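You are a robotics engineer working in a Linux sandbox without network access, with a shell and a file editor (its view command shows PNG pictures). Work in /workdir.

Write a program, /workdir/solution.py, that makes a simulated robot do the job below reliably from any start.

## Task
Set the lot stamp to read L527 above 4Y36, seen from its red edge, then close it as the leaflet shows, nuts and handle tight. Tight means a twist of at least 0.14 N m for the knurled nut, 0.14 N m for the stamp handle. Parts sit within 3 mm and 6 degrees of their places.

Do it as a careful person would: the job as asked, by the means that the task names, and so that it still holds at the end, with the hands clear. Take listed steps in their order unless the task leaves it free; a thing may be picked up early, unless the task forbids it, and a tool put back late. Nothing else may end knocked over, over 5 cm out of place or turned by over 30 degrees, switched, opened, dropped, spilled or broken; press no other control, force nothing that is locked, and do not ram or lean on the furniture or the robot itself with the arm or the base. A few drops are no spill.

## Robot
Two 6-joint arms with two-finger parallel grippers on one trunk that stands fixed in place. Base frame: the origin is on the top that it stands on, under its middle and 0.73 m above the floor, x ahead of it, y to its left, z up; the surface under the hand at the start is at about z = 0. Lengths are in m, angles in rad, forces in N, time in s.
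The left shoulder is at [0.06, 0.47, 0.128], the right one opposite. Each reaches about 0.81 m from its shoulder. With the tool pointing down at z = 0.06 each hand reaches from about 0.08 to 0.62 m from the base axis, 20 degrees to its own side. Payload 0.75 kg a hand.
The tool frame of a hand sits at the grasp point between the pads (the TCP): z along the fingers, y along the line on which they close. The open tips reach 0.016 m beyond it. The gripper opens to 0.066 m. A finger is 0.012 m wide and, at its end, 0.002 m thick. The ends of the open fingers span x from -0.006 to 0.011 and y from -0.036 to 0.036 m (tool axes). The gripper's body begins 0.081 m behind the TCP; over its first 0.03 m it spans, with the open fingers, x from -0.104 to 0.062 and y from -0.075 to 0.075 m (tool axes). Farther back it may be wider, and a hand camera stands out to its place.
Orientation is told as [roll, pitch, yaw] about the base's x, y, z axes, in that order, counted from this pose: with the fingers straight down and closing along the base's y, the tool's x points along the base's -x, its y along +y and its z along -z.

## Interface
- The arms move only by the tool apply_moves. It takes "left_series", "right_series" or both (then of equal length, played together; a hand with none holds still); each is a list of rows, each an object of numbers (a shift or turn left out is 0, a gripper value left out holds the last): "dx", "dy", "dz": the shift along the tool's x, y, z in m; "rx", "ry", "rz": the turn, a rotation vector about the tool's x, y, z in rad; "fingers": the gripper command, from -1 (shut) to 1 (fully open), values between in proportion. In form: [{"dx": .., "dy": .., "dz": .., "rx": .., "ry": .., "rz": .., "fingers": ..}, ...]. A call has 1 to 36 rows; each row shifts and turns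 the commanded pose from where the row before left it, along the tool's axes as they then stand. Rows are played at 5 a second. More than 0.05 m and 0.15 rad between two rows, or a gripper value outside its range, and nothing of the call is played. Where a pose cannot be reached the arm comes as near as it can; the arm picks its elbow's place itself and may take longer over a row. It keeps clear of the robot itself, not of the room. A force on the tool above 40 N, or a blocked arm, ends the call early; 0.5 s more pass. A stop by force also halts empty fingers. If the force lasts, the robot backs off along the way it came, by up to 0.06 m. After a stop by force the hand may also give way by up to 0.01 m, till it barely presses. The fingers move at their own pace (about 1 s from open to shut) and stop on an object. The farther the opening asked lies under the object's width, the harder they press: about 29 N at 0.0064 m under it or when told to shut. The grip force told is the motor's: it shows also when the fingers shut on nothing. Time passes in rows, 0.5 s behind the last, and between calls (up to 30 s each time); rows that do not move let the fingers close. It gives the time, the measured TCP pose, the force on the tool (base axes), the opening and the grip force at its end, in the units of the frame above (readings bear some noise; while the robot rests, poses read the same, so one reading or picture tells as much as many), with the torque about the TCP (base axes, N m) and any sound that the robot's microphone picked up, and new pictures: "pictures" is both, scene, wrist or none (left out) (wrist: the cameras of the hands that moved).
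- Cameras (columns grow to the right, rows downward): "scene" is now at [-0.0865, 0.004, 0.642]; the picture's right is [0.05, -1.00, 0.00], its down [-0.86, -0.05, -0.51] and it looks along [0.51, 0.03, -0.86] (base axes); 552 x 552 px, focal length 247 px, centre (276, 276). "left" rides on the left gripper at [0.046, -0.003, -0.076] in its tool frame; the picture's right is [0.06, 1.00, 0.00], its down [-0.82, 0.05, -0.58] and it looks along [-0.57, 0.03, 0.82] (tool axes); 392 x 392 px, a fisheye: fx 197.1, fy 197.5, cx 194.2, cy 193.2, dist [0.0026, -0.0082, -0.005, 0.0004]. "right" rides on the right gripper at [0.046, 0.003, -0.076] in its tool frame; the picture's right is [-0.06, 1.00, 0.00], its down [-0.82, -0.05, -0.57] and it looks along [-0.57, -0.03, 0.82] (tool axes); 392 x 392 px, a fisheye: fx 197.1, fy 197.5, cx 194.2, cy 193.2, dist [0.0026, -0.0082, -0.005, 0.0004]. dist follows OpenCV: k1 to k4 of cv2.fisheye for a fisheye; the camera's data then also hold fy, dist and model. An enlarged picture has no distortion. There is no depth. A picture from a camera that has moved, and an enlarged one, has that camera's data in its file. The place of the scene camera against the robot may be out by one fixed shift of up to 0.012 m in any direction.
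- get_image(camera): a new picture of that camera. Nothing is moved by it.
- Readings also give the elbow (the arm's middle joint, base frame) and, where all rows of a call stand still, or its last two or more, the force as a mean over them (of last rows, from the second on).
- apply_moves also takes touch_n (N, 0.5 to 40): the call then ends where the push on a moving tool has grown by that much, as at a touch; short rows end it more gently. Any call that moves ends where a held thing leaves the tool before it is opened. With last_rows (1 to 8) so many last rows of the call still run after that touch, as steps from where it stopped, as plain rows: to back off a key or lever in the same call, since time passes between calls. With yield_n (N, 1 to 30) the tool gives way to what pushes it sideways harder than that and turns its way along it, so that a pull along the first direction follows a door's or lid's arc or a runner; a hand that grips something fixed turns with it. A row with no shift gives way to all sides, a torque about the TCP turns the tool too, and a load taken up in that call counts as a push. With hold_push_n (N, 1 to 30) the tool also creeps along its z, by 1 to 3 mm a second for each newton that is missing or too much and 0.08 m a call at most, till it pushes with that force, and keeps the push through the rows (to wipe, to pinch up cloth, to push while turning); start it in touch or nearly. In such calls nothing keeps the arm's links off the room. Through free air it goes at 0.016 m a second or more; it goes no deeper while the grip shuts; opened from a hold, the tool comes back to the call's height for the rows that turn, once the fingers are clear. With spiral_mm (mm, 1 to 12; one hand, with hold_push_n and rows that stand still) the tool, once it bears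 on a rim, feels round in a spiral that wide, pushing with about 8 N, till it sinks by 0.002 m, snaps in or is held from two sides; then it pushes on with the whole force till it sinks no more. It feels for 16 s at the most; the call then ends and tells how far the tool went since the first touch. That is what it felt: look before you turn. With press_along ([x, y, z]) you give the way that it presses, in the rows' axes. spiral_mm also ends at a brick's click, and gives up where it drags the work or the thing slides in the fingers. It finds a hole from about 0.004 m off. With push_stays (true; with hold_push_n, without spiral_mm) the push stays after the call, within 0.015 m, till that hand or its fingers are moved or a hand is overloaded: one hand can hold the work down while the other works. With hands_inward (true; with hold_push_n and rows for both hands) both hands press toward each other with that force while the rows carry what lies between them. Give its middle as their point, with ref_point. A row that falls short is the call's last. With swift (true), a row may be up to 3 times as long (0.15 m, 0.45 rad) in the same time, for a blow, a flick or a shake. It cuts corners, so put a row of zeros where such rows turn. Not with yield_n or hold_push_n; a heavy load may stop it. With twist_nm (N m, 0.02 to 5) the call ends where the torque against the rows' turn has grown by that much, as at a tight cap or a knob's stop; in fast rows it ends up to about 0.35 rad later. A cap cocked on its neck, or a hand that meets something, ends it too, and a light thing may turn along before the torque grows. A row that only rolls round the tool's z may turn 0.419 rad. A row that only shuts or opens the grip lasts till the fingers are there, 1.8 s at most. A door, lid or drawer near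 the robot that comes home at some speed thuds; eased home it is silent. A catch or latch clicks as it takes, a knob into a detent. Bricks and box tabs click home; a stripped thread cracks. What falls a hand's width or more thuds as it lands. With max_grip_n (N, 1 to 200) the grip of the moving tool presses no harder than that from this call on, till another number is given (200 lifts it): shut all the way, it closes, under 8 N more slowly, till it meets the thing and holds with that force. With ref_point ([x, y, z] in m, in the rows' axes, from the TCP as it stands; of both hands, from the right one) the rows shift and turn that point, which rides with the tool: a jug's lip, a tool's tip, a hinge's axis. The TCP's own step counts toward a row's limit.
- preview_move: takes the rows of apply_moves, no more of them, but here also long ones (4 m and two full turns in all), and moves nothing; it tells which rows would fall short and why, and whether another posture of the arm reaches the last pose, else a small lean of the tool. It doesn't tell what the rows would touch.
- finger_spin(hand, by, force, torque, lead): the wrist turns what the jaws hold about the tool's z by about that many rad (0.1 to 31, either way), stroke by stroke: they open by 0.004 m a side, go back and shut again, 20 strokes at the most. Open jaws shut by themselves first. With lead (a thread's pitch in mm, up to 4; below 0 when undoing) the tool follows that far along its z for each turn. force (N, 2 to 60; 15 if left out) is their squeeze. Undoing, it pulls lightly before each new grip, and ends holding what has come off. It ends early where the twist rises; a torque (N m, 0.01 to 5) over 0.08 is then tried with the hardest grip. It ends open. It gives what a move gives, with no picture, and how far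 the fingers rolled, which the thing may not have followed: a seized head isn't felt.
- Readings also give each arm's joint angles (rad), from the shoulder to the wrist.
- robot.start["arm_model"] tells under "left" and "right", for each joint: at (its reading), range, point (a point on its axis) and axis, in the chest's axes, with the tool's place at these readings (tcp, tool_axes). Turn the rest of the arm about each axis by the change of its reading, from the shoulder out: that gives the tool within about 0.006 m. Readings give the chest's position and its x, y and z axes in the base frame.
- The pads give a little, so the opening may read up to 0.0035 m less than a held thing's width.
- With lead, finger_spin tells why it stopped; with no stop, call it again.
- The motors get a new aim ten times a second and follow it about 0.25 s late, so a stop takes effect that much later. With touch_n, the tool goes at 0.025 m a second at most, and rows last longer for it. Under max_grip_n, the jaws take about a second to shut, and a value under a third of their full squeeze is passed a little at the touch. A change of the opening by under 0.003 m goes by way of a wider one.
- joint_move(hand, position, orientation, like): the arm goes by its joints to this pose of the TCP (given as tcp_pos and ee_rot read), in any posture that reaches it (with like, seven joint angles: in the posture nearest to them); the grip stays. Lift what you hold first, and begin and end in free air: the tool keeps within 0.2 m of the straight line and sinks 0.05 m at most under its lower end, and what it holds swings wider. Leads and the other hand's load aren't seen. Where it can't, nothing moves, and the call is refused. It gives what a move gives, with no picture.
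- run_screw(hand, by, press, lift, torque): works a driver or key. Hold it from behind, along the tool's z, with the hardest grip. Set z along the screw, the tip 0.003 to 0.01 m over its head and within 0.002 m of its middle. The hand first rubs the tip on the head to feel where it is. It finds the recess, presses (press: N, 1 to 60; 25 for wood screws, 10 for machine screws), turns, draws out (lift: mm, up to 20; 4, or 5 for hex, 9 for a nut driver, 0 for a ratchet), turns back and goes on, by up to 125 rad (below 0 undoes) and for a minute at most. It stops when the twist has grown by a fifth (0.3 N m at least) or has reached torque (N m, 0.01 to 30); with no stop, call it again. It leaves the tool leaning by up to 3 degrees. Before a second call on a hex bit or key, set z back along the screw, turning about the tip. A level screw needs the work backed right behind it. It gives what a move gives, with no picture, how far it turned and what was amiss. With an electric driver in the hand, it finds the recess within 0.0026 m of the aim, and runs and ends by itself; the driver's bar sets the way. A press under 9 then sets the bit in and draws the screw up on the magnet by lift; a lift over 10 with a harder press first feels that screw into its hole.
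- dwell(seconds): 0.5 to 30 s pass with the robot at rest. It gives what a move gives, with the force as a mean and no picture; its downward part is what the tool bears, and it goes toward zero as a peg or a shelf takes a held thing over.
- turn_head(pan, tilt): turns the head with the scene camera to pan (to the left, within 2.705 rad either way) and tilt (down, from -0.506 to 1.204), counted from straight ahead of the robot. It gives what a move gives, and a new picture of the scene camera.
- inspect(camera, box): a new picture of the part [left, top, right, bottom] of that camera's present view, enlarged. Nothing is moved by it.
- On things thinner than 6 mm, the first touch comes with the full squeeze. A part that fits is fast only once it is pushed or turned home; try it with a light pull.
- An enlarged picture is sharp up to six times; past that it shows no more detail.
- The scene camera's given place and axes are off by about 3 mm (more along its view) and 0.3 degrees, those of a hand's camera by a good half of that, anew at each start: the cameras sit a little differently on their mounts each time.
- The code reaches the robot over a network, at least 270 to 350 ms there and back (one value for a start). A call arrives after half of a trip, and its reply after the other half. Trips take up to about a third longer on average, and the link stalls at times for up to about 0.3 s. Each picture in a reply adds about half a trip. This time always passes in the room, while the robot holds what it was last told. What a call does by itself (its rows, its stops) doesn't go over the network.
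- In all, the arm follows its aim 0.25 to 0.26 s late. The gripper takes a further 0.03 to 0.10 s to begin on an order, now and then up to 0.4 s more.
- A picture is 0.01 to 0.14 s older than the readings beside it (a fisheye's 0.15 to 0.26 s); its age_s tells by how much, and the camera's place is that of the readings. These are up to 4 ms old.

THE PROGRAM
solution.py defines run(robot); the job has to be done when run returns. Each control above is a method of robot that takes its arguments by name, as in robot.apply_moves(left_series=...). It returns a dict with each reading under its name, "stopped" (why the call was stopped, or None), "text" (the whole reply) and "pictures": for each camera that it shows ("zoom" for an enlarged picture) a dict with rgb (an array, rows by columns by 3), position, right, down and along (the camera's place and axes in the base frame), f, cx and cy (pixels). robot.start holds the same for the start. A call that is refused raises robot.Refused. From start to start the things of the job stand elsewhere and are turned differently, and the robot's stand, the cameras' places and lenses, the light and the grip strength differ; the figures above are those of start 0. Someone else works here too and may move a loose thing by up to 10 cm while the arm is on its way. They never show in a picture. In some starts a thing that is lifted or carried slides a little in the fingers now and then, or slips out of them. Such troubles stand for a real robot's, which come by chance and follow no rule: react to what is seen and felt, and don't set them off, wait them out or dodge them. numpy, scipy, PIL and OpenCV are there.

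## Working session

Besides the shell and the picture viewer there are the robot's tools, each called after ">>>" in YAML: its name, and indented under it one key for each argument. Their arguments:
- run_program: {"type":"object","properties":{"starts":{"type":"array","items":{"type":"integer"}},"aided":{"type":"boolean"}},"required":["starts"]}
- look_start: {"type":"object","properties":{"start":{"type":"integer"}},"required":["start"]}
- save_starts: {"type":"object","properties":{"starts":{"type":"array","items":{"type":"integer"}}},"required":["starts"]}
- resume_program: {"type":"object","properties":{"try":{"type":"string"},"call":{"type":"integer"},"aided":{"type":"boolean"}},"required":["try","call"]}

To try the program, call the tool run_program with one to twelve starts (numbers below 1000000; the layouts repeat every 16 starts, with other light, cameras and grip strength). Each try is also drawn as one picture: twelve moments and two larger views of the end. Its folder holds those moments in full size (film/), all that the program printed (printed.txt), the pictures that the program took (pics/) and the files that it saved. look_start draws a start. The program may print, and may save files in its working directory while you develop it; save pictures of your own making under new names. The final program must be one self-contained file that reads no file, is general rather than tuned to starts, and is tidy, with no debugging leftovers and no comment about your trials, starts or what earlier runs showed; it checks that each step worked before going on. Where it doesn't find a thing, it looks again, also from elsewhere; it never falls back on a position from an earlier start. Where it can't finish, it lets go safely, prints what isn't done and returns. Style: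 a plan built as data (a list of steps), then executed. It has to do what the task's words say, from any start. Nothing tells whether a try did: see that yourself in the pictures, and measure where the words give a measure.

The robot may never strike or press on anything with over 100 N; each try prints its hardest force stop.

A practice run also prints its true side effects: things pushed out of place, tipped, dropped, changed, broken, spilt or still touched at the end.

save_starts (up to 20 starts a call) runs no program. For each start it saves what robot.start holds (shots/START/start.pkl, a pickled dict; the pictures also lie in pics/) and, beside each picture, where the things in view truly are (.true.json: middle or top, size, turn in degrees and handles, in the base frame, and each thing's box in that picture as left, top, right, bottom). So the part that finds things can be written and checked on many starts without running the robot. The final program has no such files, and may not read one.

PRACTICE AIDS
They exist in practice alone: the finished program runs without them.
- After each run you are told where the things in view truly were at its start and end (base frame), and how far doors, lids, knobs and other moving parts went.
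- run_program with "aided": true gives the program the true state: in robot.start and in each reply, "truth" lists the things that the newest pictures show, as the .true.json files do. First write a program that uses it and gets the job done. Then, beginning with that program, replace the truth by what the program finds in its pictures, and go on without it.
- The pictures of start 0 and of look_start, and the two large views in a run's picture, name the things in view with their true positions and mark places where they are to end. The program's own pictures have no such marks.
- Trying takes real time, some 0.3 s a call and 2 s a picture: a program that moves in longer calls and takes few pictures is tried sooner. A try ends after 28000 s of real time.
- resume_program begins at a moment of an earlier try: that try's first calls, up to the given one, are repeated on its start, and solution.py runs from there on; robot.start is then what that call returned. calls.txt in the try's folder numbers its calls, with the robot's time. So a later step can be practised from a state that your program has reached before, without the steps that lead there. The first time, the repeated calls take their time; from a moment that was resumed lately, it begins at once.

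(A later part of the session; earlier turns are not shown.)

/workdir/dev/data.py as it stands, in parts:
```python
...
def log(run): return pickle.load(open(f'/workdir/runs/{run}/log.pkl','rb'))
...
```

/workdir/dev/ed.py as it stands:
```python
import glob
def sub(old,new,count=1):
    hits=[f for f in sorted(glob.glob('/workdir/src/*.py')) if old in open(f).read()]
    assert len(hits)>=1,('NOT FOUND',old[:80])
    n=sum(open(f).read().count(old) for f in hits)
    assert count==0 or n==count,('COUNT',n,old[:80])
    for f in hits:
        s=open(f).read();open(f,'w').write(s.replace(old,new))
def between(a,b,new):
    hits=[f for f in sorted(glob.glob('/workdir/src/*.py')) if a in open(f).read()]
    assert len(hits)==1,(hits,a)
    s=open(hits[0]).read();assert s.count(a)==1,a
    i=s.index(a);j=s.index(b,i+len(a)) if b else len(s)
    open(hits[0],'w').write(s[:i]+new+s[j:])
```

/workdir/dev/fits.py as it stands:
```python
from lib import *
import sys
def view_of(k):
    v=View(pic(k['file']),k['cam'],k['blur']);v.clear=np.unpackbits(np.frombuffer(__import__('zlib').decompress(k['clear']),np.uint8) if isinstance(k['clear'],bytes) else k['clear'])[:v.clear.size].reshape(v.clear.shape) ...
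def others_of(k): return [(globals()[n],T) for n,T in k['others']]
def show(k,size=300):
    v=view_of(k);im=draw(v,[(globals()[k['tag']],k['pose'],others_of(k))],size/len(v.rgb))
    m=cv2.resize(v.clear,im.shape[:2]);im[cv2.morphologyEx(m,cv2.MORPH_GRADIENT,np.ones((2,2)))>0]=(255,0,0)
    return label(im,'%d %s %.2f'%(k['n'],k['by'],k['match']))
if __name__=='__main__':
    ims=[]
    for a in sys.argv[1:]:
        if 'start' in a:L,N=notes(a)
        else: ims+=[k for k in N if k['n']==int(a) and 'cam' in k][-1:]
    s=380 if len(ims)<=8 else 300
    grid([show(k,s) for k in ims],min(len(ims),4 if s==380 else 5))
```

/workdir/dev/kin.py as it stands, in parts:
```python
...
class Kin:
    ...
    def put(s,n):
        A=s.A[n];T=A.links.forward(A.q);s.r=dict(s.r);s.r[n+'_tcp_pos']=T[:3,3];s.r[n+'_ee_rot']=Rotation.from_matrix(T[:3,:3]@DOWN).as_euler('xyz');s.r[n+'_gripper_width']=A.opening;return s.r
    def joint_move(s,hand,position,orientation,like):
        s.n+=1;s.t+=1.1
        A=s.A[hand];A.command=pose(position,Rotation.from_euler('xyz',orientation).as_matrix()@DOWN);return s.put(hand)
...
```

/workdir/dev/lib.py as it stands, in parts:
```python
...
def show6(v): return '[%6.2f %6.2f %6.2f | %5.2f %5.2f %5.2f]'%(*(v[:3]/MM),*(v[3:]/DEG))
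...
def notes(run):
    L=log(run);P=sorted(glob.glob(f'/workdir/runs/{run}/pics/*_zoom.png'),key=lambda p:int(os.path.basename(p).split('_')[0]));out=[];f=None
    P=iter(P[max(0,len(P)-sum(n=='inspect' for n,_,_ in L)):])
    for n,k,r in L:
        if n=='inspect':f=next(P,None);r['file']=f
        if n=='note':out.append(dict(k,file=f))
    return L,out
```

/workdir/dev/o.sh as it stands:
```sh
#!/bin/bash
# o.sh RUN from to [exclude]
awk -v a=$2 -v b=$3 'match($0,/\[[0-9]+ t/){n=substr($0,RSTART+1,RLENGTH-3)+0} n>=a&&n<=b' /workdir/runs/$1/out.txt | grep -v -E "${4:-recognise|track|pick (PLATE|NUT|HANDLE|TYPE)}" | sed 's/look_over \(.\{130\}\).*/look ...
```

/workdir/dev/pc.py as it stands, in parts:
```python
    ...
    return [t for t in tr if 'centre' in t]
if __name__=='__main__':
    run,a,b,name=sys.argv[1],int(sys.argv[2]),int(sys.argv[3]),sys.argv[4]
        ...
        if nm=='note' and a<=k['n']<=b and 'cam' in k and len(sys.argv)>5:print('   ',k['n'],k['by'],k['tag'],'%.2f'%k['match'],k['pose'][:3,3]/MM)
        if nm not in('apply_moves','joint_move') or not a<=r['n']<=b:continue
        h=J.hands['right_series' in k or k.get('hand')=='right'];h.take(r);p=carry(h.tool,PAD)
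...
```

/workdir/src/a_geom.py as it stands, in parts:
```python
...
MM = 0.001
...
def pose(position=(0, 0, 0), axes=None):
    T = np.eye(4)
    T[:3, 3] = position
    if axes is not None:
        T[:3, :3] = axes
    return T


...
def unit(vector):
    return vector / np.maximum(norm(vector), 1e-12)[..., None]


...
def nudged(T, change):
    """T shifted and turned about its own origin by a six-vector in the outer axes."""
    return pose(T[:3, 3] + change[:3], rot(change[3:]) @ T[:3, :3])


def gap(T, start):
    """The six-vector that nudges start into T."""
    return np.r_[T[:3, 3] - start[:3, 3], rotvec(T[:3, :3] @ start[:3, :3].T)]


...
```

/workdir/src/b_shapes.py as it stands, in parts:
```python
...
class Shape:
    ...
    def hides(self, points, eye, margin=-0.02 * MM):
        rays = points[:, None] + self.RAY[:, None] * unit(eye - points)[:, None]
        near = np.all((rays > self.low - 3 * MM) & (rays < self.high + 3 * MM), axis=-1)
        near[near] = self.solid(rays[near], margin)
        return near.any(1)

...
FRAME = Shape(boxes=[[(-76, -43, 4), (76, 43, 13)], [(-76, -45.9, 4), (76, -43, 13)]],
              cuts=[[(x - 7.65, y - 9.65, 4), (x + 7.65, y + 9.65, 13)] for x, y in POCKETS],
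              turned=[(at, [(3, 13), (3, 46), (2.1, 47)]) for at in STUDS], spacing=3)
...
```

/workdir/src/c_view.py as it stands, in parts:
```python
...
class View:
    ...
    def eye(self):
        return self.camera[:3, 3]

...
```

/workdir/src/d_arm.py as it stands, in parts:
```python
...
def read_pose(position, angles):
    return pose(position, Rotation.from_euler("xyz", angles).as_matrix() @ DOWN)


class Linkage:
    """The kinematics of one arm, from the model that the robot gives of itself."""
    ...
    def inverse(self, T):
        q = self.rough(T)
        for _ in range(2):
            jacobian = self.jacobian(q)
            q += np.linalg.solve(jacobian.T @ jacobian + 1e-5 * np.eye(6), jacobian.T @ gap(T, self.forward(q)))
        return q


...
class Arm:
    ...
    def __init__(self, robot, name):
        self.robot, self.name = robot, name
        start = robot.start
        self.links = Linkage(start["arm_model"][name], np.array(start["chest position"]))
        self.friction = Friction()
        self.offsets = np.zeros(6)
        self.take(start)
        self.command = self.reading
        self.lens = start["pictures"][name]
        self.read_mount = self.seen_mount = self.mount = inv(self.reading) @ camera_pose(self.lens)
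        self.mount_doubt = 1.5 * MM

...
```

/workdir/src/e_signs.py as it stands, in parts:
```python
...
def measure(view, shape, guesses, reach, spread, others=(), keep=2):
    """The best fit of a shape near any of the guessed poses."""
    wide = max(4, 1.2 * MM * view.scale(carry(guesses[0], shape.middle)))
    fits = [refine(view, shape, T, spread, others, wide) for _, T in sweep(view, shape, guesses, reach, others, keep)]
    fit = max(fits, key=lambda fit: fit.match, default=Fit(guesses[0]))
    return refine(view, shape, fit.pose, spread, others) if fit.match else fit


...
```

View /tmp/a.png

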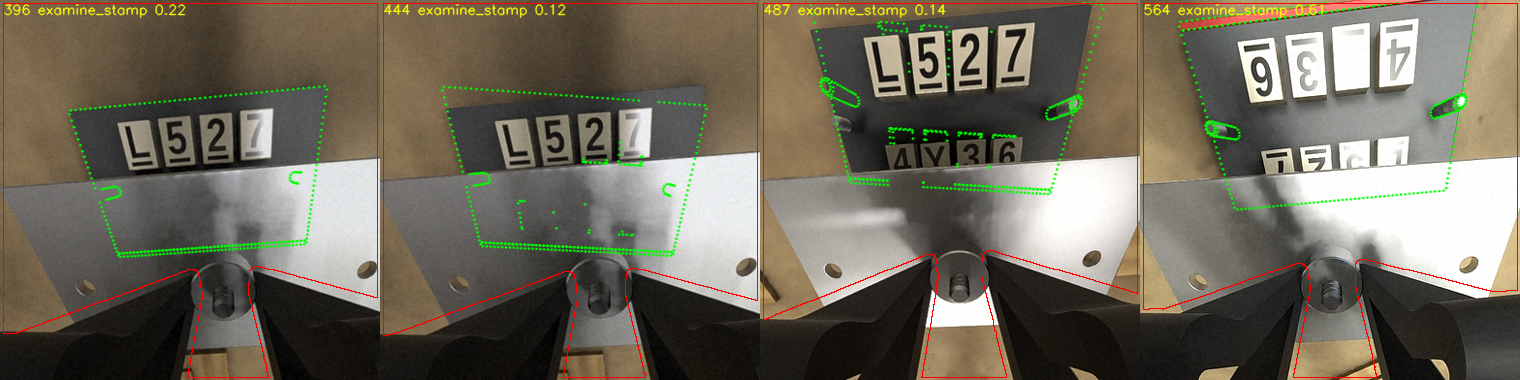

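```bash
cd /workdir; rm -rf src_bak3; cp -r src src_bak3; cd dev; cat > e22.py <<'E'
from ed import *
sub('''        rays = points[:, None] + self.RAY[:, None] * unit(eye - points)[:, None]
''','''        """Whether the body stands between each of some points and the eye."""
        toward = unit(eye - points) + 1e-12
        entry = np.minimum((self.low - MM - points) / toward, (self.high + MM - points) / toward).max(1).clip(0, 1)
        rays = points[:, None] + (entry[:, None] + self.RAY)[..., None] * toward[:, None]
''')
E
python3 e22.py; cat > t60.py <<'E'
from fits import *
for run in sys.argv[1:]:
    L,N=notes(run);out=[]
    for i,k in enumerate(N):
        if k.get('by')=='examine_stamp' and any(n=='PLATE' for n,_ in k['others']) and k['tag']=='FRAME' and [T for n,T in k['others'] if n=='PLATE'][0][2,3]>0.05:
            f=measure(view_of(k),FRAME,k['guesses'],k['reach'],k['spread'],others_of(k))
            print(run,k['n'],'%.2f -> %.2f n%d'%(k['match'],f.match,f.count),show6(gap(f.pose,k['guesses'][0])))
E
python3 t60.py 019_start82 019_start92 019_start93 019_start94; ./o.sh 019_start83 370 520 'recognise|look_over' | grep -v 'sits True' | cut -c1-140 | head -70
```

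```text
019_start82 487 0.14 -> 0.83 n193 [  0.74   0.13  -3.30 |  0.02  0.17 -0.06]
019_start82 532 0.41 -> 0.81 n196 [  1.97   0.39  -3.35 |  0.01  0.19  0.28]
019_start92 438 0.37 -> 0.76 n190 [  2.37  -1.20  -1.33 | -0.00 -0.02  0.62]
019_start92 486 0.39 -> 0.84 n174 [  1.34  -0.47  -1.30 |  0.02  0.02  0.42]
019_start92 539 0.37 -> 0.76 n185 [  1.20  -0.31  -1.16 |  0.02 -0.02  0.35]
019_start92 590 0.38 -> 0.78 n180 [  1.55  -0.20  -0.89 | -0.01 -0.02  0.44]
019_start92 639 0.04 -> 0.00 n0 [  0.00   0.00   0.00 |  0.00  0.00  0.00]
019_start92 685 0.39 -> 0.79 n178 [  1.43  -0.22  -1.17 |  0.01 -0.01  0.41]
019_start92 735 0.39 -> 0.79 n187 [  1.28  -0.27  -1.13 |  0.03 -0.01  0.47]
019_start92 784 0.17 -> 0.62 n70 [  1.30  -1.23  -1.01 |  0.00  0.01  1.39]
019_start93 554 0.37 -> 0.78 n192 [ -0.86  -0.48  -1.08 | -0.01  0.00 -0.02]
019_start93 601 0.34 -> 0.67 n217 [  3.11   0.12  -0.87 |  0.02  0.00  0.30]
019_start93 656 0.35 -> 0.67 n217 [  3.31  -0.25  -1.05 |  0.00  0.03  0.31]
019_start93 706 0.34 -> 0.67 n209 [  3.03  -0.26  -0.70 | -0.01 -0.01  0.26]
019_start93 761 0.04 -> 0.00 n0 [  0.00   0.00   0.00 |  0.00  0.00  0.00]
019_start93 808 0.14 -> 0.00 n0 [ 11.21   5.11   0.00 |  0.00  0.00  0.00]
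019_start93 858 0.24 -> 0.90 n159 [  2.72  -0.84  -1.95 |  0.01  0.04  0.30]
019_start93 909 0.14 -> 0.26 n243 [ -2.05  -1.13  -0.61 |  0.01  0.01 -0.03]
019_start94 396 0.22 -> 0.71 n75 [  1.95   1.11  -1.28 |  0.01  0.00  0.08]
019_start94 444 0.12 -> 0.64 n108 [  2.48   2.62  -0.89 |  0.00  0.04 -0.12]
019_start94 527 0.30 -> 0.69 n152 [  3.86   3.36   3.34 | -0.00 -0.05  0.01]
019_start94 574 0.18 -> 0.00 n0 [ -8.46   4.17   0.00 |  0.00  0.00  0.00]
019_start94 619 0.27 -> 0.65 n101 [  2.54   2.13  -1.57 | -0.00  0.01 -0.08]
019_start94 668 0.29 -> 0.75 n83 [  2.77   2.05  -1.82 |  0.01  0.01  0.01]
019_start94 715 0.24 -> 0.75 n80 [  1.61   1.85  -0.64 |  0.02 -0.01 -0.10]
[374] aim [0.12 0.22 0.00 | 0.31 0.26 -0.03] z4.1
[376] push_home type True [0.12 0.00 0.22 | 0.82 0.73 -0.02] o20.7 F[-3.2  1.8  2.6] M-0.00
[380] examine_stamp FRAME m0.65 n357 [0.80 -1.40 -2.61 | 0.22 0.18 -0.05]
[381] sits TYPE m0.94 n66 [-0.43 1.43 -1.28 | -0.36 -0.03 -0.20]
== [381] proofread the types cpu 39
[384] examine_stamp FRAME m0.74 n351 [-0.80 1.60 -3.19 | -0.04 0.08 0.18]
[385] sits TYPE m0.90 n67 [0.79 -0.09 -1.45 | 0.39 -0.57 -0.00]
[386] examine_stamp FRAME m0.75 n346 [-0.20 0.02 -3.69 | -0.03 0.08 -0.00]
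[387] sits TYPE m0.78 n74 [1.21 -0.00 -1.71 | 0.35 -0.52 -0.49]
[388] examine_stamp FRAME m0.59 n340 [1.41 -0.53 3.15 | -0.01 -0.03 0.02]
[389] sits TYPE m0.51 n86 [-4.32 2.23 9.56 | -0.23 -0.41 -0.55]
[389] sits False type 2 true two type [453.  97.  15.] y-61 t0
Could not proofread the types: the type 2 does not sit right.
[418] scout left type 2 [451.  99.  24.] y-61 t1 true two type [453.  97.  15.] y-61 t0
[419] examine_stamp FRAME m0.54 n358 [4.77 -0.36 2.80 | 0.01 -0.07 0.43]
[420] sits TYPE m0.84 n63 [-1.29 0.57 -6.30 | 0.17 -0.31 -0.13]
[423] examine_stamp FRAME m0.73 n345 [-2.06 0.53 -3.25 | -0.03 0.07 -0.17]
[424] sits TYPE m0.90 n67 [0.90 0.11 -1.45 | 0.38 -0.66 0.02]
[425] examine_stamp FRAME m0.74 n343 [-0.19 0.38 -4.08 | -0.01 0.10 0.01]
[426] sits TYPE m0.78 n74 [1.17 0.22 -1.72 | 0.46 -0.50 -0.43]
[427] examine_stamp FRAME m0.58 n339 [1.29 -0.20 2.45 | 0.01 0.00 0.04]
[428] sits TYPE m0.51 n86 [-4.27 2.07 9.54 | -0.47 -0.46 -0.64]
[428] sits False type 2 true two type [453.  97.  15.] y-61 t0
Could not proofread the types: the type 2 does not sit right.
[461] scout left type 2 [454.  95.  12.] y-61 t0 true two type [453.  97.  15.] y-61 t0
[462] examine_stamp FRAME m0.68 n351 [2.45 0.86 -2.93 | -0.03 0.13 -0.16]
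[463] sits TYPE m0.80 n74 [1.02 -0.85 -1.27 | -0.43 -0.78 -0.27]
[466] examine_stamp FRAME m0.75 n338 [0.25 -0.50 -2.96 | -0.02 0.15 -0.03]
[467] sits TYPE m0.89 n68 [0.64 0.08 -1.28 | 0.36 -0.41 -0.04]
[468] examine_stamp FRAME m0.73 n341 [-0.29 0.35 -3.92 | -0.00 0.16 -0.02]
[469] sits TYPE m0.81 n74 [1.37 -0.06 -1.54 | 0.12 -0.62 -0.52]
[470] examine_stamp FRAME m0.73 n341 [-0.11 0.22 -4.45 | 0.01 0.16 0.02]
[471] sits TYPE m0.83 n73 [1.11 -0.76 -1.88 | -0.19 -0.64 -0.47]
[472] examine_stamp FRAME m0.57 n337 [1.34 -0.40 2.25 | 0.01 -0.03 0.04]
[473] sits TYPE m0.57 n81 [-4.24 3.75 1.72 | 0.13 0.01 1.14]
[473] sits False type 7 true seven typ [464.  78.  15.] y-60 t0
Could not proofread the types: the type 7 does not sit right.
[509] scout left type [310. 676.  23.] y90 t2 true letter m  [298. 405.  22.] y-90 t0
[518] scout left type [279. 669.  16.] y94 t89 true letter m  [298. 405.  22.] y-90 t0
Could not proofread the types: no hand can take the type.
```

```bash
cd /workdir/dev; grep -n 'look_over' ../runs/019_start83/out.txt | tail -2 | cut -c1-700; ./o.sh 019_start82 728 765 'look_over|track' | cut -c1-140 | tail -22; python3 fits.py 019_start83 509 518 388 389 019_start82 735 019_start94 484
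```

```text
209:   [500 t842] look_over frame [424.  94.  26.] y-61 t0; back plate [ 448. -210.   21.] y84 t0; handle [ 467. -396.   29.] y2 t0; nut [ 124. -257.    7.] y-0 t0; nut [222.   7.   7.] y0 t0; type 9 [380. 281.  23.] y-90 t0; type 8 [380. 340.  23.] y-90 t0; type M [296. 400.  23.] y-89 t0; type [304. 667.  16.] y150 t0; type [292. 670.  11.] y-120 t90
261:   [546 t924] look_over frame [424.  94.  26.] y-61 t0; back plate [ 448. -210.   21.] y84 t0; handle [ 467. -396.   29.] y0 t0; nut [ 124. -257.    7.] y-0 t0; nut [222.   7.   7.] y0 t0; type 9 [380. 281.  23.] y-90 t0; type 8 [380. 340.  23.] y-90 t0; type M [296. 400.  23.] y-89 t0
== [730] run the second nut down cpu 76
[735] recognise NUT m0.72 n87 [0.03 -1.85 -3.52 | -0.42 0.59 -0.02]
[735] recognise NUT m0.25 n103 [15.58 2.63 -3.31 | -0.90 -0.21 -154.47]
[735] recognise NUT m0.42 n131 [0.19 -1.73 -0.51 | -0.52 0.53 0.00]
[735] scout right nut [ 429. -251.   11.] y-0 t1  [ 429. -250.   15.] y69 t0
Could not run the second nut down: no hand can take the nut.
[763] recognise NUT m0.74 n87 [0.16 -1.55 -3.18 | -0.29 0.66 -0.00]
[763] recognise NUT m0.22 n103 [14.55 4.44 -2.59 | -0.46 -0.16 -142.13]
[763] recognise NUT m0.44 n131 [0.34 -1.47 -0.19 | -0.33 0.68 0.00]
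[763] scout right nut [ 430. -250.   11.] y-0 t1  [ 429. -250.   15.] y69 t0
[763] first_leg nut [ 430. -250.   11.] y-0 t1 right c4.1 side 3 lean 1,0 FIT
```

View /tmp/a.png

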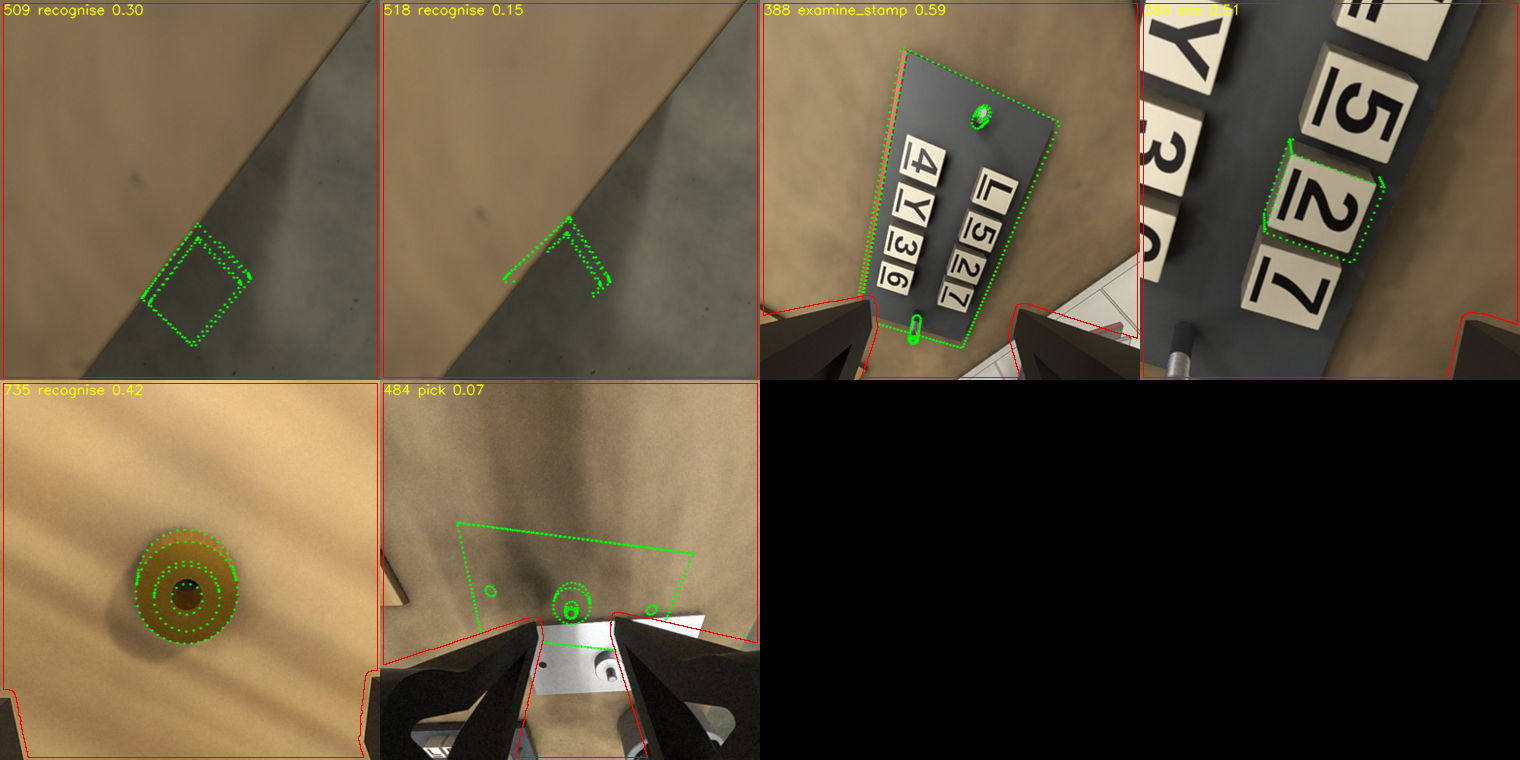

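```bash
cd /workdir/dev; cat > t61.py <<'E'
from fits import *
import time
tot=0;ta=tb=0
for run in sys.argv[1:]:
    L,N=notes(run)
    for i,k in enumerate(N):
        if k.get('by')=='examine_stamp':
            sh=globals()[k['tag']];v=view_of(k);o=others_of(k);tot+=1
            t0=time.time();f=measure(v,sh,k['guesses'],k['reach'],k['spread'],o);t1=time.time()
            if not f.match: continue
            ray=unit(f.pose[:3,3]-v.eye)
            g=max([f]+[measure(v,sh,[pose(d*MM*ray)@f.pose],3*MM,k['spread'],o,1) for d in (-5,5)],key=lambda f:f.match);t2=time.time();ta+=t1-t0;tb+=t2-t1
            if g.match>f.match+0.03:print(run,k['n'],k['tag'],'%.2f -> %.2f'%(f.match,g.match),show6(gap(f.pose,k['guesses'][0])),show6(gap(g.pose,f.pose)))
print(tot,ta/tot,tb/tot)
E
(python3 t61.py 019_start81 019_start82 019_start83 019_start85 > /tmp/o1 &  python3 t61.py 019_start91 019_start92 019_start93 019_start94 > /tmp/o2; wait; cat /tmp/o1 /tmp/o2)
grep -h -B4 'scout.* type \[' ../runs/01[89]_*/out.txt | grep -E 'recognise|scout' | awk '/recognise/{m=substr($5,2)+0; if(m>b){b=m;n=$6}} /scout/{printf "%.2f/%s ",b,n;b=0}'
```

```text
019_start81 389 FRAME 0.63 -> 0.75 [  1.35   1.68  -0.43 | -0.08  0.01  0.05] [ -1.50  -1.65  -1.16 |  0.12  0.01 -0.22]
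019_start81 406 FRAME 0.62 -> 0.74 [ -0.37  -0.57  -1.00 | -0.09  0.03 -0.22] [ -0.94  -1.11  -0.63 |  0.22 -0.08 -0.06]
019_start81 805 PLATE 0.64 -> 0.72 [  0.30   0.31  -2.67 | -0.02  0.15 -0.22] [  0.29   0.58  -0.04 | -0.13 -0.09  0.10]
019_start81 839 PLATE 0.65 -> 0.74 [  0.60   0.62  -0.40 |  0.13 -0.19 -0.07] [ -1.59  -0.85  -1.94 | -0.21  0.20  0.32]
019_start82 263 FRAME 0.59 -> 0.70 [  0.86  -0.92  -0.36 | -0.23  0.02  0.50] [ -1.19   1.39  -2.90 |  0.07  0.02 -0.52]
019_start82 642 PLATE 0.74 -> 0.77 [ -0.41   0.41  -2.54 |  0.17 -0.14 -0.17] [  0.00   0.05  -0.05 |  0.15 -0.10  0.00]
019_start82 779 PLATE 0.61 -> 0.90 [ -1.83 -13.55   1.84 |  0.06 -0.01  0.81] [  2.53   5.70  -4.85 |  0.00 -0.00 -0.14]
019_start83 224 FRAME 0.56 -> 0.71 [  1.26  -1.68  -3.02 |  0.24  0.13  0.05] [ -1.24   1.75  -0.90 | -0.13  0.03 -0.01]
019_start83 380 FRAME 0.65 -> 0.81 [  0.80  -1.40  -2.61 |  0.22  0.18 -0.05] [ -0.70   1.19  -0.50 | -0.13 -0.06  0.04]
019_start83 388 FRAME 0.59 -> 0.74 [  1.41  -0.53   3.15 | -0.01 -0.03  0.02] [ -1.57   0.61  -7.39 | -0.02  0.09 -0.01]
019_start83 419 FRAME 0.54 -> 0.70 [  4.77  -0.36   2.80 |  0.01 -0.07  0.43] [ -2.02   0.97  -5.72 | -0.06  0.14 -0.06]
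019_start83 427 FRAME 0.58 -> 0.74 [  1.29  -0.20   2.45 |  0.01  0.00  0.04] [ -1.56   0.59  -7.45 | -0.01  0.08 -0.00]
019_start83 472 FRAME 0.57 -> 0.72 [  1.34  -0.40   2.25 |  0.01 -0.03  0.04] [ -1.46   0.59  -7.34 |  0.02  0.16 -0.05]
019_start83 562 FRAME 0.53 -> 0.73 [  2.52   2.75  -0.24 |  0.00 -0.04 -0.33] [ -0.30  -2.16  -2.74 |  0.02  0.08  0.43]
019_start83 671 PLATE 0.71 -> 0.77 [  0.09  -0.37  -3.20 |  0.14  0.08 -0.14] [ -0.24   0.48  -0.38 |  0.08 -0.11  0.07]
019_start83 815 PLATE 0.56 -> 0.68 [  0.56  -2.76  -0.48 | -0.13  0.06 -0.11] [ -0.23   2.40  -2.45 |  0.17  0.11  0.22]
019_start83 1042 PLATE 0.57 -> 0.72 [ -0.51  -2.75  -0.99 | -0.09  0.08  0.07] [ -0.11   1.78  -1.78 |  0.18  0.07  0.20]
019_start85 309 FRAME 0.64 -> 0.71 [  2.01  -0.96   0.54 |  0.14  0.15  0.14] [ -1.89   0.77  -0.97 | -0.10 -0.12 -0.04]
165 0.40523121284716057 0.3393875497760195
019_start93 909 FRAME 0.26 -> 0.69 [ -2.05  -1.13  -0.61 |  0.01  0.01 -0.03] [  3.97  -0.04  -2.95 | -0.03 -0.01  0.34]
133 0.3988464237155771 0.3301201099739935
0.85/n102 0.80/n97 0.79/n115 0.85/n102 0.79/n113 0.76/n102 0.91/n82 0.89/n80 0.73/n144 0.88/n82 0.81/n102 0.83/n102 0.85/n109 0.79/n102 0.85/n102 0.84/n102 0.86/n102 0.82/n75 0.81/n82 0.77/n102 0.80/n102 0.71/n102 0.83/n102 0.90/n93 0.83/n102 0.72/n115 0.73/n148 0.71/n115 0.75/n145 0.79/n102 0.83/n102 0.88/n83 0.85/n117 0.83/n102 0.00/n102 0.81/n102 0.85/n102 0.66/n82 0.93/n50 0.43/n109 0.60/n51 0.94/n65 0.00/n65 0.85/n102 0.83/n102 0.91/n64 0.00/n64 0.80/n102 0.85/n102 0.65/n82 0.61/n62 0.83/n60 0.00/n60 0.84/n102 0.85/n102 0.94/n65 0.00/n65 0.85/n102 0.85/n102 0.92/n64 0.00/n64 0.86/n102 0.85/n102 0.93/n66 0.00/n66 0.85/n102 0.83/n102 0.93/n65 0.86/n98 0.92/n97 0.82/n97 0.65/n138 0.57/n137 0.82/n92 0.83/n118 0.90/n94 0.84/n116 0.78/n118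 0.81/n112 0.89/n97 0.80/n115 0.77/n163 0.91/n97 0.68/n111 0.81/n79 0.50/n92 0.61/n146 0.92/n115 0.82/n115 0.73/n117 0.73/n117 0.85/n114 0.81/n120 0.77/n117 0.81/n117 0.90/n97 0.86/n102 0.73/n116 0.75/n163 0.00/n163 0.77/n115 0.84/n112 0.78/n112 0.78/n112 0.89/n97 0.85/n117 0.88/n114 0.84/n117 0.67/n144 0.70/n139 0.72/n115 0.58/n139 0.85/n114 0.85/n115 0.87/n111 0.92/n97 0.84/n115 0.87/n102 0.82/n112 0.89/n117 0.81/n117 0.88/n102 0.83/n102 
```

```bash
cd /workdir/dev; for k in NUT HANDLE PLATE; do echo $k; cat ../runs/01[6789]_*/out.txt | awk -v k=$k '/recognise/&&$4==k{m=substr($5,2)+0; if(m>b){b=m}} /scout/{if(b)printf "%.2f\n",b;b=0}' | sort | head -12 | tr '\n' ' '; done; echo; ./o.sh 019_start85 108 125 'recognise|look_over'; ./o.sh 019_start93 200 216 'look_over'; python3 pc.py 019_start85 114 126 five v | cut -c1-170
```

```text
NUT
0.54 0.65 0.66 0.67 0.68 0.68 0.68 0.69 0.69 0.69 0.69 0.70 HANDLE
0.50 0.52 0.54 0.54 0.56 0.67 0.69 PLATE
0.72 0.73 0.73 0.74 0.75 0.75 0.76 0.77 0.77 0.77 0.78 0.78 
[108] aim [-0.22 0.21 0.00 | 0.16 -0.30 -0.07] z3.5
[110] push_home type True [-0.56 0.51 1.34 | 1.03 -0.07 0.05] o20.7 F[-0.8  9.   2. ] M0.03
[114] examine_stamp FRAME m0.67 n457 [-0.00 0.20 0.40 | -0.05 0.11 -0.18]
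[115] sits TYPE m0.91 n66 [0.41 -0.38 -0.69 | -0.44 -0.56 0.12]
[115] sits True type L true letter l  [140. -30.  15.] y-28 t0
== [115] set the 5 cpu 29
[118] scout left type 5 [107. 141.  14.] y77 t0 true five type [107. 141.  14.] y77 t0
[118] first_leg type 5 [107. 141.  14.] y77 t0 left c0.4 side 8 lean 0,0 FIT
[121] pick TYPE m0.79 n99 [-0.50 0.13 0.09 | 0.13 0.23 0.17]
[123] pick TYPE m0.79 n99 [-0.11 0.05 0.33 | 0.15 0.20 -0.02]
Could not set the 5: the fingers did not get round the type 5.
[202] set_down done
[207] recognise TYPE m0.53 n99 [2.56 2.04 -7.66 | -0.26 0.63 60.50]
[207] recognise TYPE m0.72 n115 [16.39 -24.33 4.66 | 0.89 1.20 -119.78]
[207] recognise TYPE m0.63 n115 [32.27 -8.15 8.19 | 1.20 2.07 150.50]
[207] recognise TYPE m0.37 n131 [1.32 4.50 -1.39 | -0.31 -1.02 151.20]
[207] scout right type [342.  -2.  16.] y-120 t90 true two type [341.  -3.  11.] y60 t90
[207] first_leg type [342.  -2.  16.] y-120 t90 left c9.7 side 8 lean 45,45 [0.34 0.  ]
[213] pick TYPE m0.42 n94 [-15.35 7.29 -1.38 | -0.18 0.53 1.02]
[215] pick TYPE m0.42 n94 [-0.35 -0.09 -0.37 | -0.23 0.00 -0.02]
Could not set the 2: the fingers did not close squarely on the type.
    114 examine_stamp FRAME 0.67 [157.98 -66.9    0.4 ]
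    115 sits TYPE 0.91 [138.94 -31.27  -0.28]
116 0 pad [138.3 -33.1  60.9] roll -0.91 o32.9 M0.01 [ 0.  2. -6.] [107. 141.  14.] y77 t0 
117 15 pad [104.5 152.1  92.6] roll 0.01 o50.0 M0.04 [ 1. -8. -0.] [107. 141.  14.] y77 t0 
    118 recognise TYPE 0.73 [106.64 140.88  -1.62]
119 0 pad [104.5 152.   92.5] roll 0.01 o50.0 M-0.05 [ 1. -8.  0.] [107. 141.  14.] y77 t0 
120 7 pad [106.6 142.   51.9] roll 0.38 o37.7 M-0.00 [-1. -0.  4.] [107. 141.  14.] y77 t0 
    121 pick TYPE 0.79 [106.14 141.    -1.53]
122 4 pad [106.6 141.3  41.6] roll 0.38 o37.7 M-0.01 [ 0. -1.  4.] [107. 141.  14.] y77 t0 
    123 pick TYPE 0.79 [106.03 141.05  -1.21]
124 4 pad [106.3 139.8  42.3] roll 0.37 o37.7 M-0.02 [-2.  8. -1.] [107. 141.  14.] y77 t0 
125 5 pad [106.5 140.2  19.2] roll 0.37 o37.7 M-0.02 [ 1. -1.  4.] [107. 141.  14.] y77 t0 
126 2 pad [105.3 141.9  20.7] roll 0.37 o37.7 M0.02 [ 1. -2. -5.] [107. 141.  14.] y77 t0 
```

```bash
cd /workdir/dev; python3 pc.py 019_start85 126 131 five v | cut -c1-170; python3 fits.py 019_start93 207 213 215; ./o.sh 019_start85 100 600 | grep -B4 'push_home.*False' | grep -E 'push_home|examine_stamp|sight|aim' | cut -c1-120
```

```text
126 2 pad [105.3 141.9  20.7] roll 0.37 o37.7 M0.02 [ 1. -2. -5.] [107. 141.  14.] y77 t0 
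127 2 pad [105.1 140.6  19.4] roll 0.37 o37.7 M-0.03 [-1.  6.  1.] [107. 141.  14.] y77 t0 
128 2 pad [107.4 138.9  23.7] roll 0.37 o37.7 M0.01 [ 0.  1. -7.] [107. 141.  14.] y77 t0 
129 5 pad [107.8 138.   24.6] roll 0.37 o37.7 M0.05 [ 1. -3. -4.] [107. 141.  14.] y77 t0 
130 2 pad [108.1 138.   24.8] roll 0.37 o37.7 M-0.01 [ 1. -5. -2.] [107. 141.  14.] y77 t0 
131 2 pad [107.9 138.   24.8] roll 0.37 o50.0 M-0.01 [-1.  0.  0.] [107. 141.  14.] y77 t0 
[168] examine_stamp FRAME m0.67 n555 [3.82 -4.68 -0.18 | -0.05 -0.02 -0.69]
[171] sight FRAME m0.44 n121 [0.15 0.14 -0.02 | 0.00 -0.05 -0.02]
[182] aim [0.21 0.06 0.01 | 0.75 0.25 0.12] z6.1
[183] push_home type False [0.18 -1.27 11.19 | 0.73 0.23 0.22] o20.7 F[-0.4  6.7  4. ] M-0.01
[188] aim [-0.28 -0.12 0.00 | 0.06 0.20 0.02] z3.4
[189] push_home type False [-0.17 -0.76 11.13 | -0.01 0.17 0.25] o20.7 F[-0.6  5.5  3.3] M-0.02
[228] examine_stamp FRAME m0.66 n377 [0.03 -0.36 -0.78 | -0.07 -0.20 -0.13]
[231] sight FRAME m0.59 n62 [-0.13 0.03 0.02 | -0.01 -0.02 0.18]
[238] aim [-0.08 0.25 0.00 | 0.07 0.15 0.05] z2.5
[239] push_home type False [0.12 0.33 11.14 | 0.14 0.23 -0.01] o20.7 F[-0.4 -3.1  4.1] M0.02
[252] aim [0.68 0.04 0.00 | 0.01 0.50 0.05] z4.2
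[253] push_home type False [1.16 0.56 12.87 | 0.04 0.54 0.05] o20.7 F[-2.3  7.3  2. ] M-0.02
[359] examine_stamp FRAME m0.68 n310 [0.06 -0.21 0.48 | -0.06 0.08 -0.14]
[362] sight FRAME m0.59 n136 [0.26 0.02 -0.02 | 0.00 0.00 0.10]
[373] aim [-0.18 0.30 0.01 | 0.46 0.27 0.10] z6.7
[375] push_home type False [0.40 -1.37 10.44 | 0.27 0.25 0.27] o20.7 F[-3.7 21.2  9.5] M-0.00
[428] examine_stamp FRAME m0.59 n291 [-3.05 5.56 -0.36 | -0.08 -0.08 0.30]
[431] sight FRAME m0.65 n104 [1.41 -1.07 0.00 | 0.00 0.01 -0.16]
[443] aim [1.71 0.08 0.01 | 0.05 -0.49 -0.03] z4.5
[444] push_home type False [2.18 0.58 13.20 | 0.18 -0.72 -0.15] o20.7 F[-2.4 -8.6 11.3] M-0.02
```

View /tmp/a.png

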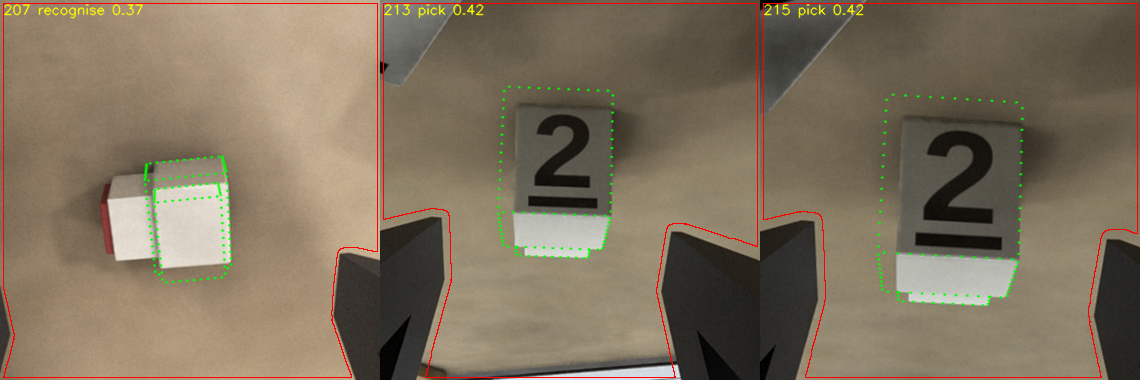

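```bash
cd /workdir/dev; python3 pc.py 019_start93 215 224 two v | cut -c1-150; cat > cq.py <<'E'
from lib import *
import sys
def replay(run):
    L=log(run);st=L[0][2];out={'left':[],'right':[]}
    links={h:Linkage(st['arm_model'][h],np.array(st['chest position'])) for h in out}
    cmd={h:read_pose(st[h+'_tcp_pos'],st[h+'_ee_rot']) for h in out}
    for n,k,r in L[1:]:
        for h in out:
            if n=='joint_move' and k['hand']==h: cmd[h]=read_pose(k['position'],k['orientation']);rows=[]
            elif n=='apply_moves' and h+'_series' in k:
                rows=k[h+'_series']
                for row in rows: cmd[h]=cmd[h]@nudged(np.eye(4),np.array([row.get(a,0) for a in ("dx","dy","dz","rx","ry","rz")]))
            else: continue
            T=read_pose(r[h+'_tcp_pos'],r[h+'_ee_rot'])
            out[h].append(dict(n=r['n'],rows=len(rows),c=links[h].inverse(cmd[h]),q=links[h].inverse(T),t=r['time'],F=np.array(r[h+'_force']),o=r[h+'_gripper_width'],T=T))
    return out,links
if __name__=='__main__':
    np.set_printoptions(precision=1,floatmode='fixed')
    out,_=replay(sys.argv[1]);a,b=int(sys.argv[2]),int(sys.argv[3])
    f=lambda v:' '.join('%6.1f'%x for x in v*1e3)
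    for h in out:
        for p,e in zip(out[h],out[h][1:]):
            if a<=e['n']<=b: print(h[0],e['n'],'%2d'%e['rows'],'moved',f(e['q']-p['q']),'| lead',f(e['c']-e['q']))
E
python3 cq.py 019_start85 119 129;  python3 cq.py 019_start85 432 444
```

```text
    215 pick TYPE 0.42 [340.15  -2.55  13.91]
216 4 pad [303.9  16.6  32.7] roll -0.57 o33.8 M-0.03 [ 3. -8. -3.] [341.  -3.  11.] y60 t90 
217 6 pad [319.8   5.1  13.9] roll -0.55 o33.8 M0.05 [-4.  7.  2.] [341.  -3.  11.] y60 t90 
218 2 pad [321.7   7.7  16.2] roll -0.56 o33.8 M-0.09 [ 2. -7. -4.] [341.  -3.  11.] y60 t90 
219 2 pad [320.8   9.2  14.5] roll -0.55 o33.8 M-0.01 [ 0. -2.  3.] [341.  -3.  11.] y60 t90 
220 2 pad [320.8   6.9  13.5] roll -0.55 o33.8 M0.03 [-2.  5.  3.] [341.  -3.  11.] y60 t90 
221 2 pad [320.4   7.   12.9] roll -0.56 o0.0 M-0.03 [-3.  5.  2.] [343. -11.  11.] y77 t90 
222 5 pad [320.5   6.7  12.9] roll -0.56 o0.0 M0.02 [-2.  4.  1.] [343. -11.  11.] y77 t90 
223 2 pad [320.5   6.7  12.9] roll -0.56 o0.0 M0.01 [ 1. -5. -1.] [343. -11.  11.] y77 t90 
224 2 pad [320.9   6.5  13.4] roll -0.56 o12.2 M-0.07 [ 0.  1. -1.] [343. -11.  11.] y77 t90 
l 119  0 moved    0.1   -0.8    1.3   -0.0   -2.5   -1.9 | lead   -0.1  -32.4    5.8    1.2   -9.4   -4.5
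l 120  7 moved    2.5   95.7   33.8   -1.6 -129.5 -356.2 | lead    2.2    2.3    3.2   -1.3   -9.3   -5.0
l 122  4 moved   -0.1   22.8   10.7    1.1  -31.0   -1.3 | lead   -1.1    1.8    4.7    3.0  -12.6   -0.6
l 124  4 moved   -4.2    0.2   -3.1   10.7   -1.1  -10.0 | lead   -2.4    2.9  -19.2    0.3    6.2    1.2
l 125  5 moved    0.0   47.0   29.6   -1.0  -74.8    0.7 | lead    4.5   -0.6    4.2   -3.4   -5.1    9.7
l 126  2 moved    4.9   -4.6    0.3   -4.2   10.5    6.4 | lead    3.6  -35.0   -7.8   -3.8    3.5   10.2
l 127  2 moved    0.8    3.7    0.2    0.6   -7.9    1.4 | lead   -4.6   -1.3   -7.8    0.6   -4.3   -1.4
l 128  2 moved   -5.0   -4.0  -12.4   -2.2   15.7    1.3 | lead   -4.2  -33.8   -7.5    0.4   -6.8   -4.5
l 129  5 moved    0.1   -0.2   -3.5   -1.9    2.1   -0.8 | lead   -4.3  -33.6   -4.0    2.3   -8.8   -3.8
r 432  4 moved   31.4   49.6   -4.9   -4.0  -46.7   29.1 | lead    3.1   -5.6  -12.0   -5.2   -4.9    5.1
r 433  3 moved    1.7    3.8   10.5    0.5  -19.7    1.7 | lead    2.7   -0.5    2.0   -2.8   -2.9    5.6
r 434  1 moved    1.5   -0.7    1.5   -3.0   -2.2    3.0 | lead   -1.2  -20.2   -6.2    0.6   -6.1   -0.7
r 435  1 moved   -0.7   -0.5   -0.0    1.4   -3.0   -2.4 | lead    0.9  -20.4   -4.7   -3.7   -6.0    4.6
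r 436  1 moved   -0.1   -0.3    0.4   -0.0   -0.1   -0.1 | lead    0.2  -20.5   -5.3   -2.3   -6.9    5.9
r 437  1 moved    0.1    0.7    0.3   -0.5   -9.1    6.5 | lead    0.2  -21.6   -4.9    1.7   -0.2    0.1
r 438  1 moved   -0.6    0.1   -0.8    5.1    7.7  -10.3 | lead    0.8  -20.9   -3.8   -3.0   -3.9    4.8
r 439  1 moved    0.5    0.2   -0.3   -1.5   -0.6    3.3 | lead   -0.4  -21.1   -4.4   -6.6   -3.2    4.0
r 440  1 moved   -0.2   -0.1   -0.2    0.0    0.3   -0.3 | lead    0.4  -20.8   -4.4   -8.2   -4.1    5.7
r 441  1 moved   -0.4   -0.8    0.8    0.5   -2.3   -0.6 | lead    0.5  -20.0   -5.7  -10.7   -1.5    8.0
r 442  1 moved    0.0    0.0    0.0    0.0    0.0    0.0 | lead    0.3  -20.8   -4.8  -11.0   -1.5    8.3
r 443  1 moved    0.8   -0.7    0.8  -11.7   -1.6    7.9 | lead   -0.4  -20.2   -5.5   -1.2    2.3    0.9
r 444  5 moved    1.0    9.7   -0.2   -3.8   -1.3    5.2 | lead   -0.7   11.7   -4.6   -0.3   -0.2   -1.6
```

```bash
cd /workdir/dev; python3 cq.py 019_start85 172 189;  python3 cq.py 019_start85 240 253; python3 - <<'E'
from lib import *
L=log('019_start85')
for n,k,r in L:
    if n=='apply_moves' and 439<=r['n']<=443: print(r['n'],r['time'],k,r['right_joint angles'],r['right_force'],r['right_wrist_torque'])
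E
```

```text
l 172  4 moved  -30.5   65.0  -67.1    1.0    2.9  -32.8 | lead   -3.0    1.5  -27.5    3.0   14.9   -7.7
l 173  3 moved    3.3   14.3    0.2   -0.6  -11.0   -8.4 | lead    4.3   -5.1   -4.9    1.0   -2.2   -2.1
l 174  2 moved   -0.5   -2.5   10.1    1.4   -9.0    6.3 | lead    0.9  -48.3  -10.1   -1.0    5.8    2.9
l 175  2 moved    2.6   -8.9   -3.4   -5.5    9.3   -0.0 | lead   -2.2  -42.2  -28.6    2.1   13.1   -5.7
l 176  1 moved    1.4    2.1   -8.6    0.1    0.2    2.3 | lead   -0.9  -25.4   -9.1    2.2   -4.7    1.9
l 177  1 moved    0.6   -1.6    2.6   -0.3   -3.8    0.7 | lead   -0.1  -21.7  -20.1   -1.8    8.1    3.0
l 178  1 moved   -0.8   -0.2    0.5   -1.7    4.9   -2.4 | lead    1.1  -22.9  -18.3   -4.1    8.9    6.5
l 179  1 moved    0.6    0.6   -5.3   -0.6   -0.9    5.7 | lead   -0.1  -23.9  -12.3   -3.5   -6.0    1.2
l 180  2 moved   -5.0    8.6    3.8    7.5  -10.4   -6.9 | lead   -2.1   -6.4   -3.7    1.8    3.4   -7.3
l 181  1 moved   -0.1   -0.1  -11.0    1.3   23.8   -5.7 | lead    1.0  -25.0   -5.1    2.3   -5.0   -3.7
l 182  1 moved    0.1   -0.2   -1.0   -0.2   -1.5    5.2 | lead    0.8  -24.7  -15.3    3.1   -3.6    0.4
l 183  5 moved    0.6   17.9   -6.7   -0.1    0.2    2.5 | lead    0.3   -1.6   -9.3   -0.1   -1.4   -4.6
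l 184  3 moved   -1.1   -0.1  -24.2    3.1   12.6   -1.9 | lead    2.0  -50.9  -11.1   -3.3    2.6   -0.3
l 185  3 moved    4.1  -21.7   43.0   -7.4  -27.0   -4.8 | lead    2.2  -50.8    1.4   -0.6   -3.0   -1.7
l 186  2 moved   -2.4   -1.0    6.6    2.7   -0.9    0.9 | lead   -3.4  -27.9   -2.5    3.2    0.4    6.0
l 187  1 moved   -0.5    0.6   -1.0   -0.4   -3.7    6.7 | lead    0.2  -29.2   -8.2    1.3   -3.3    2.4
l 188  1 moved   -0.3   -0.6    0.7    3.5   -1.2   -5.2 | lead   -0.0  -28.3   -9.4    1.0    0.4   -1.3
l 189  5 moved    0.1    9.2   -0.4   -0.1   -3.8    4.1 | lead   -0.4   -0.4   -8.6    0.4    3.2   -2.7
l 240  3 moved   -0.5   -4.8   -1.9   -1.6   14.6    0.6 | lead   -1.4  -52.0  -16.0   -0.3    4.5    0.2
l 241  3 moved    1.8   -0.6   -8.3   -1.9   -8.7    2.3 | lead    2.9  -53.1  -11.2   -3.2   -1.6    4.3
l 242  2 moved    0.0   -0.3    0.0   -1.8    5.4   -1.7 | lead   -1.6  -53.5    8.7   -0.1    1.4    2.5
l 243  1 moved   -0.3   -2.2    9.8    0.3  -12.6   -0.1 | lead   -1.2  -30.1  -11.9    1.6    8.6    1.1
l 244  1 moved   -0.6   -0.9    2.6    5.4    2.9    0.2 | lead   -1.0  -31.1   -5.1   -0.2    3.3    0.6
l 245  1 moved   -0.0   -0.1   -0.2    0.0    0.3   -0.0 | lead   -1.5  -32.0   -2.1   -1.0   -0.8    0.8
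l 246  1 moved   -0.0   -0.1   -0.2    0.0    0.3   -0.0 | lead   -1.5  -32.2   -1.8   -0.9   -4.3    0.8
l 247  1 moved   -0.3    0.7   -2.4    0.0    1.6   -0.3 | lead   -1.3  -33.2    0.8   -0.9   -8.9    1.1
l 248  1 moved   -0.5    1.1   -3.5   -1.3   -6.8   -0.1 | lead   -1.1  -33.5    1.7    0.4   -1.9   -3.3
l 249  1 moved    0.1   -1.4    3.0   -1.1    4.2    0.3 | lead   -1.7  -31.1   -4.6    4.2    3.7   -4.6
l 250  1 moved    0.0    0.1   -1.3    0.0    1.1    0.0 | lead   -1.7  -32.4   -0.7    5.2   -1.5   -5.2
l 251  1 moved   -0.8    0.2   -1.1    7.2    0.4   -2.4 | lead   -0.8  -32.4   -1.0    0.3   -0.7   -4.7
l 252  1 moved   -2.1   -0.2    0.1   -0.0    0.1   -2.1 | lead    0.5  -32.0   -2.5   -4.1   -0.1    1.3
l 253  5 moved   -1.4    6.6    0.9    0.5    1.0   -1.5 | lead   -0.1   -1.4   -2.7   -2.0   -1.3    0.8
439 775.3 {'right_series': [{'dx': -0.001, 'dy': 0.0006, 'dz': -0.0002, 'rx': -0.0019, 'ry': -0.004, 'rz': 0.0004}]} [1.323, 0.267, 0.0, 1.854, -0.021, 0.995, 1.836] [-0.1, 1.3, -1.3] [-0.06, 0.1, -0.02]
440 776.4 {'right_series': [{'dx': 0.0, 'dy': 0.0002, 'dz': 0.0, 'rx': -0.001, 'ry': -0.0011, 'rz': 0.0}]} [1.323, 0.267, 0.0, 1.854, -0.021, 0.995, 1.836] [-0.3, 1.1, -0.6] [-0.1, 0.08, -0.01]
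441 777.4 {'right_series': [{'dx': -0.0004, 'dy': 0.0002, 'dz': -0.0001, 'rx': -0.0005, 'ry': -0.0016, 'rz': 0.0009}]} [1.323, 0.267, 0.0, 1.854, -0.021, 0.993, 1.836] [-0.1, 2.0, 0.4] [-0.17, 0.08, -0.04]
442 778.4 {'right_series': [{'dx': -0.0002, 'dy': -0.0002, 'dz': -0.0001, 'rx': 0.0, 'ry': -0.0003, 'rz': 0.0003}]} [1.323, 0.267, 0.0, 1.854, -0.021, 0.993, 1.836] [0.6, 1.4, -0.3] [-0.19, 0.12, 0.0]
443 779.4 {'right_series': [{'dx': -0.0004, 'dy': -0.0004, 'dz': 0.0, 'rx': 0.0018, 'ry': -0.0021, 'rz': -0.0006}]} [1.323, 0.265, 0.0, 1.854, -0.031, 0.993, 1.843] [0.4, 2.2, -1.4] [-0.1, 0.08, -0.01]
```

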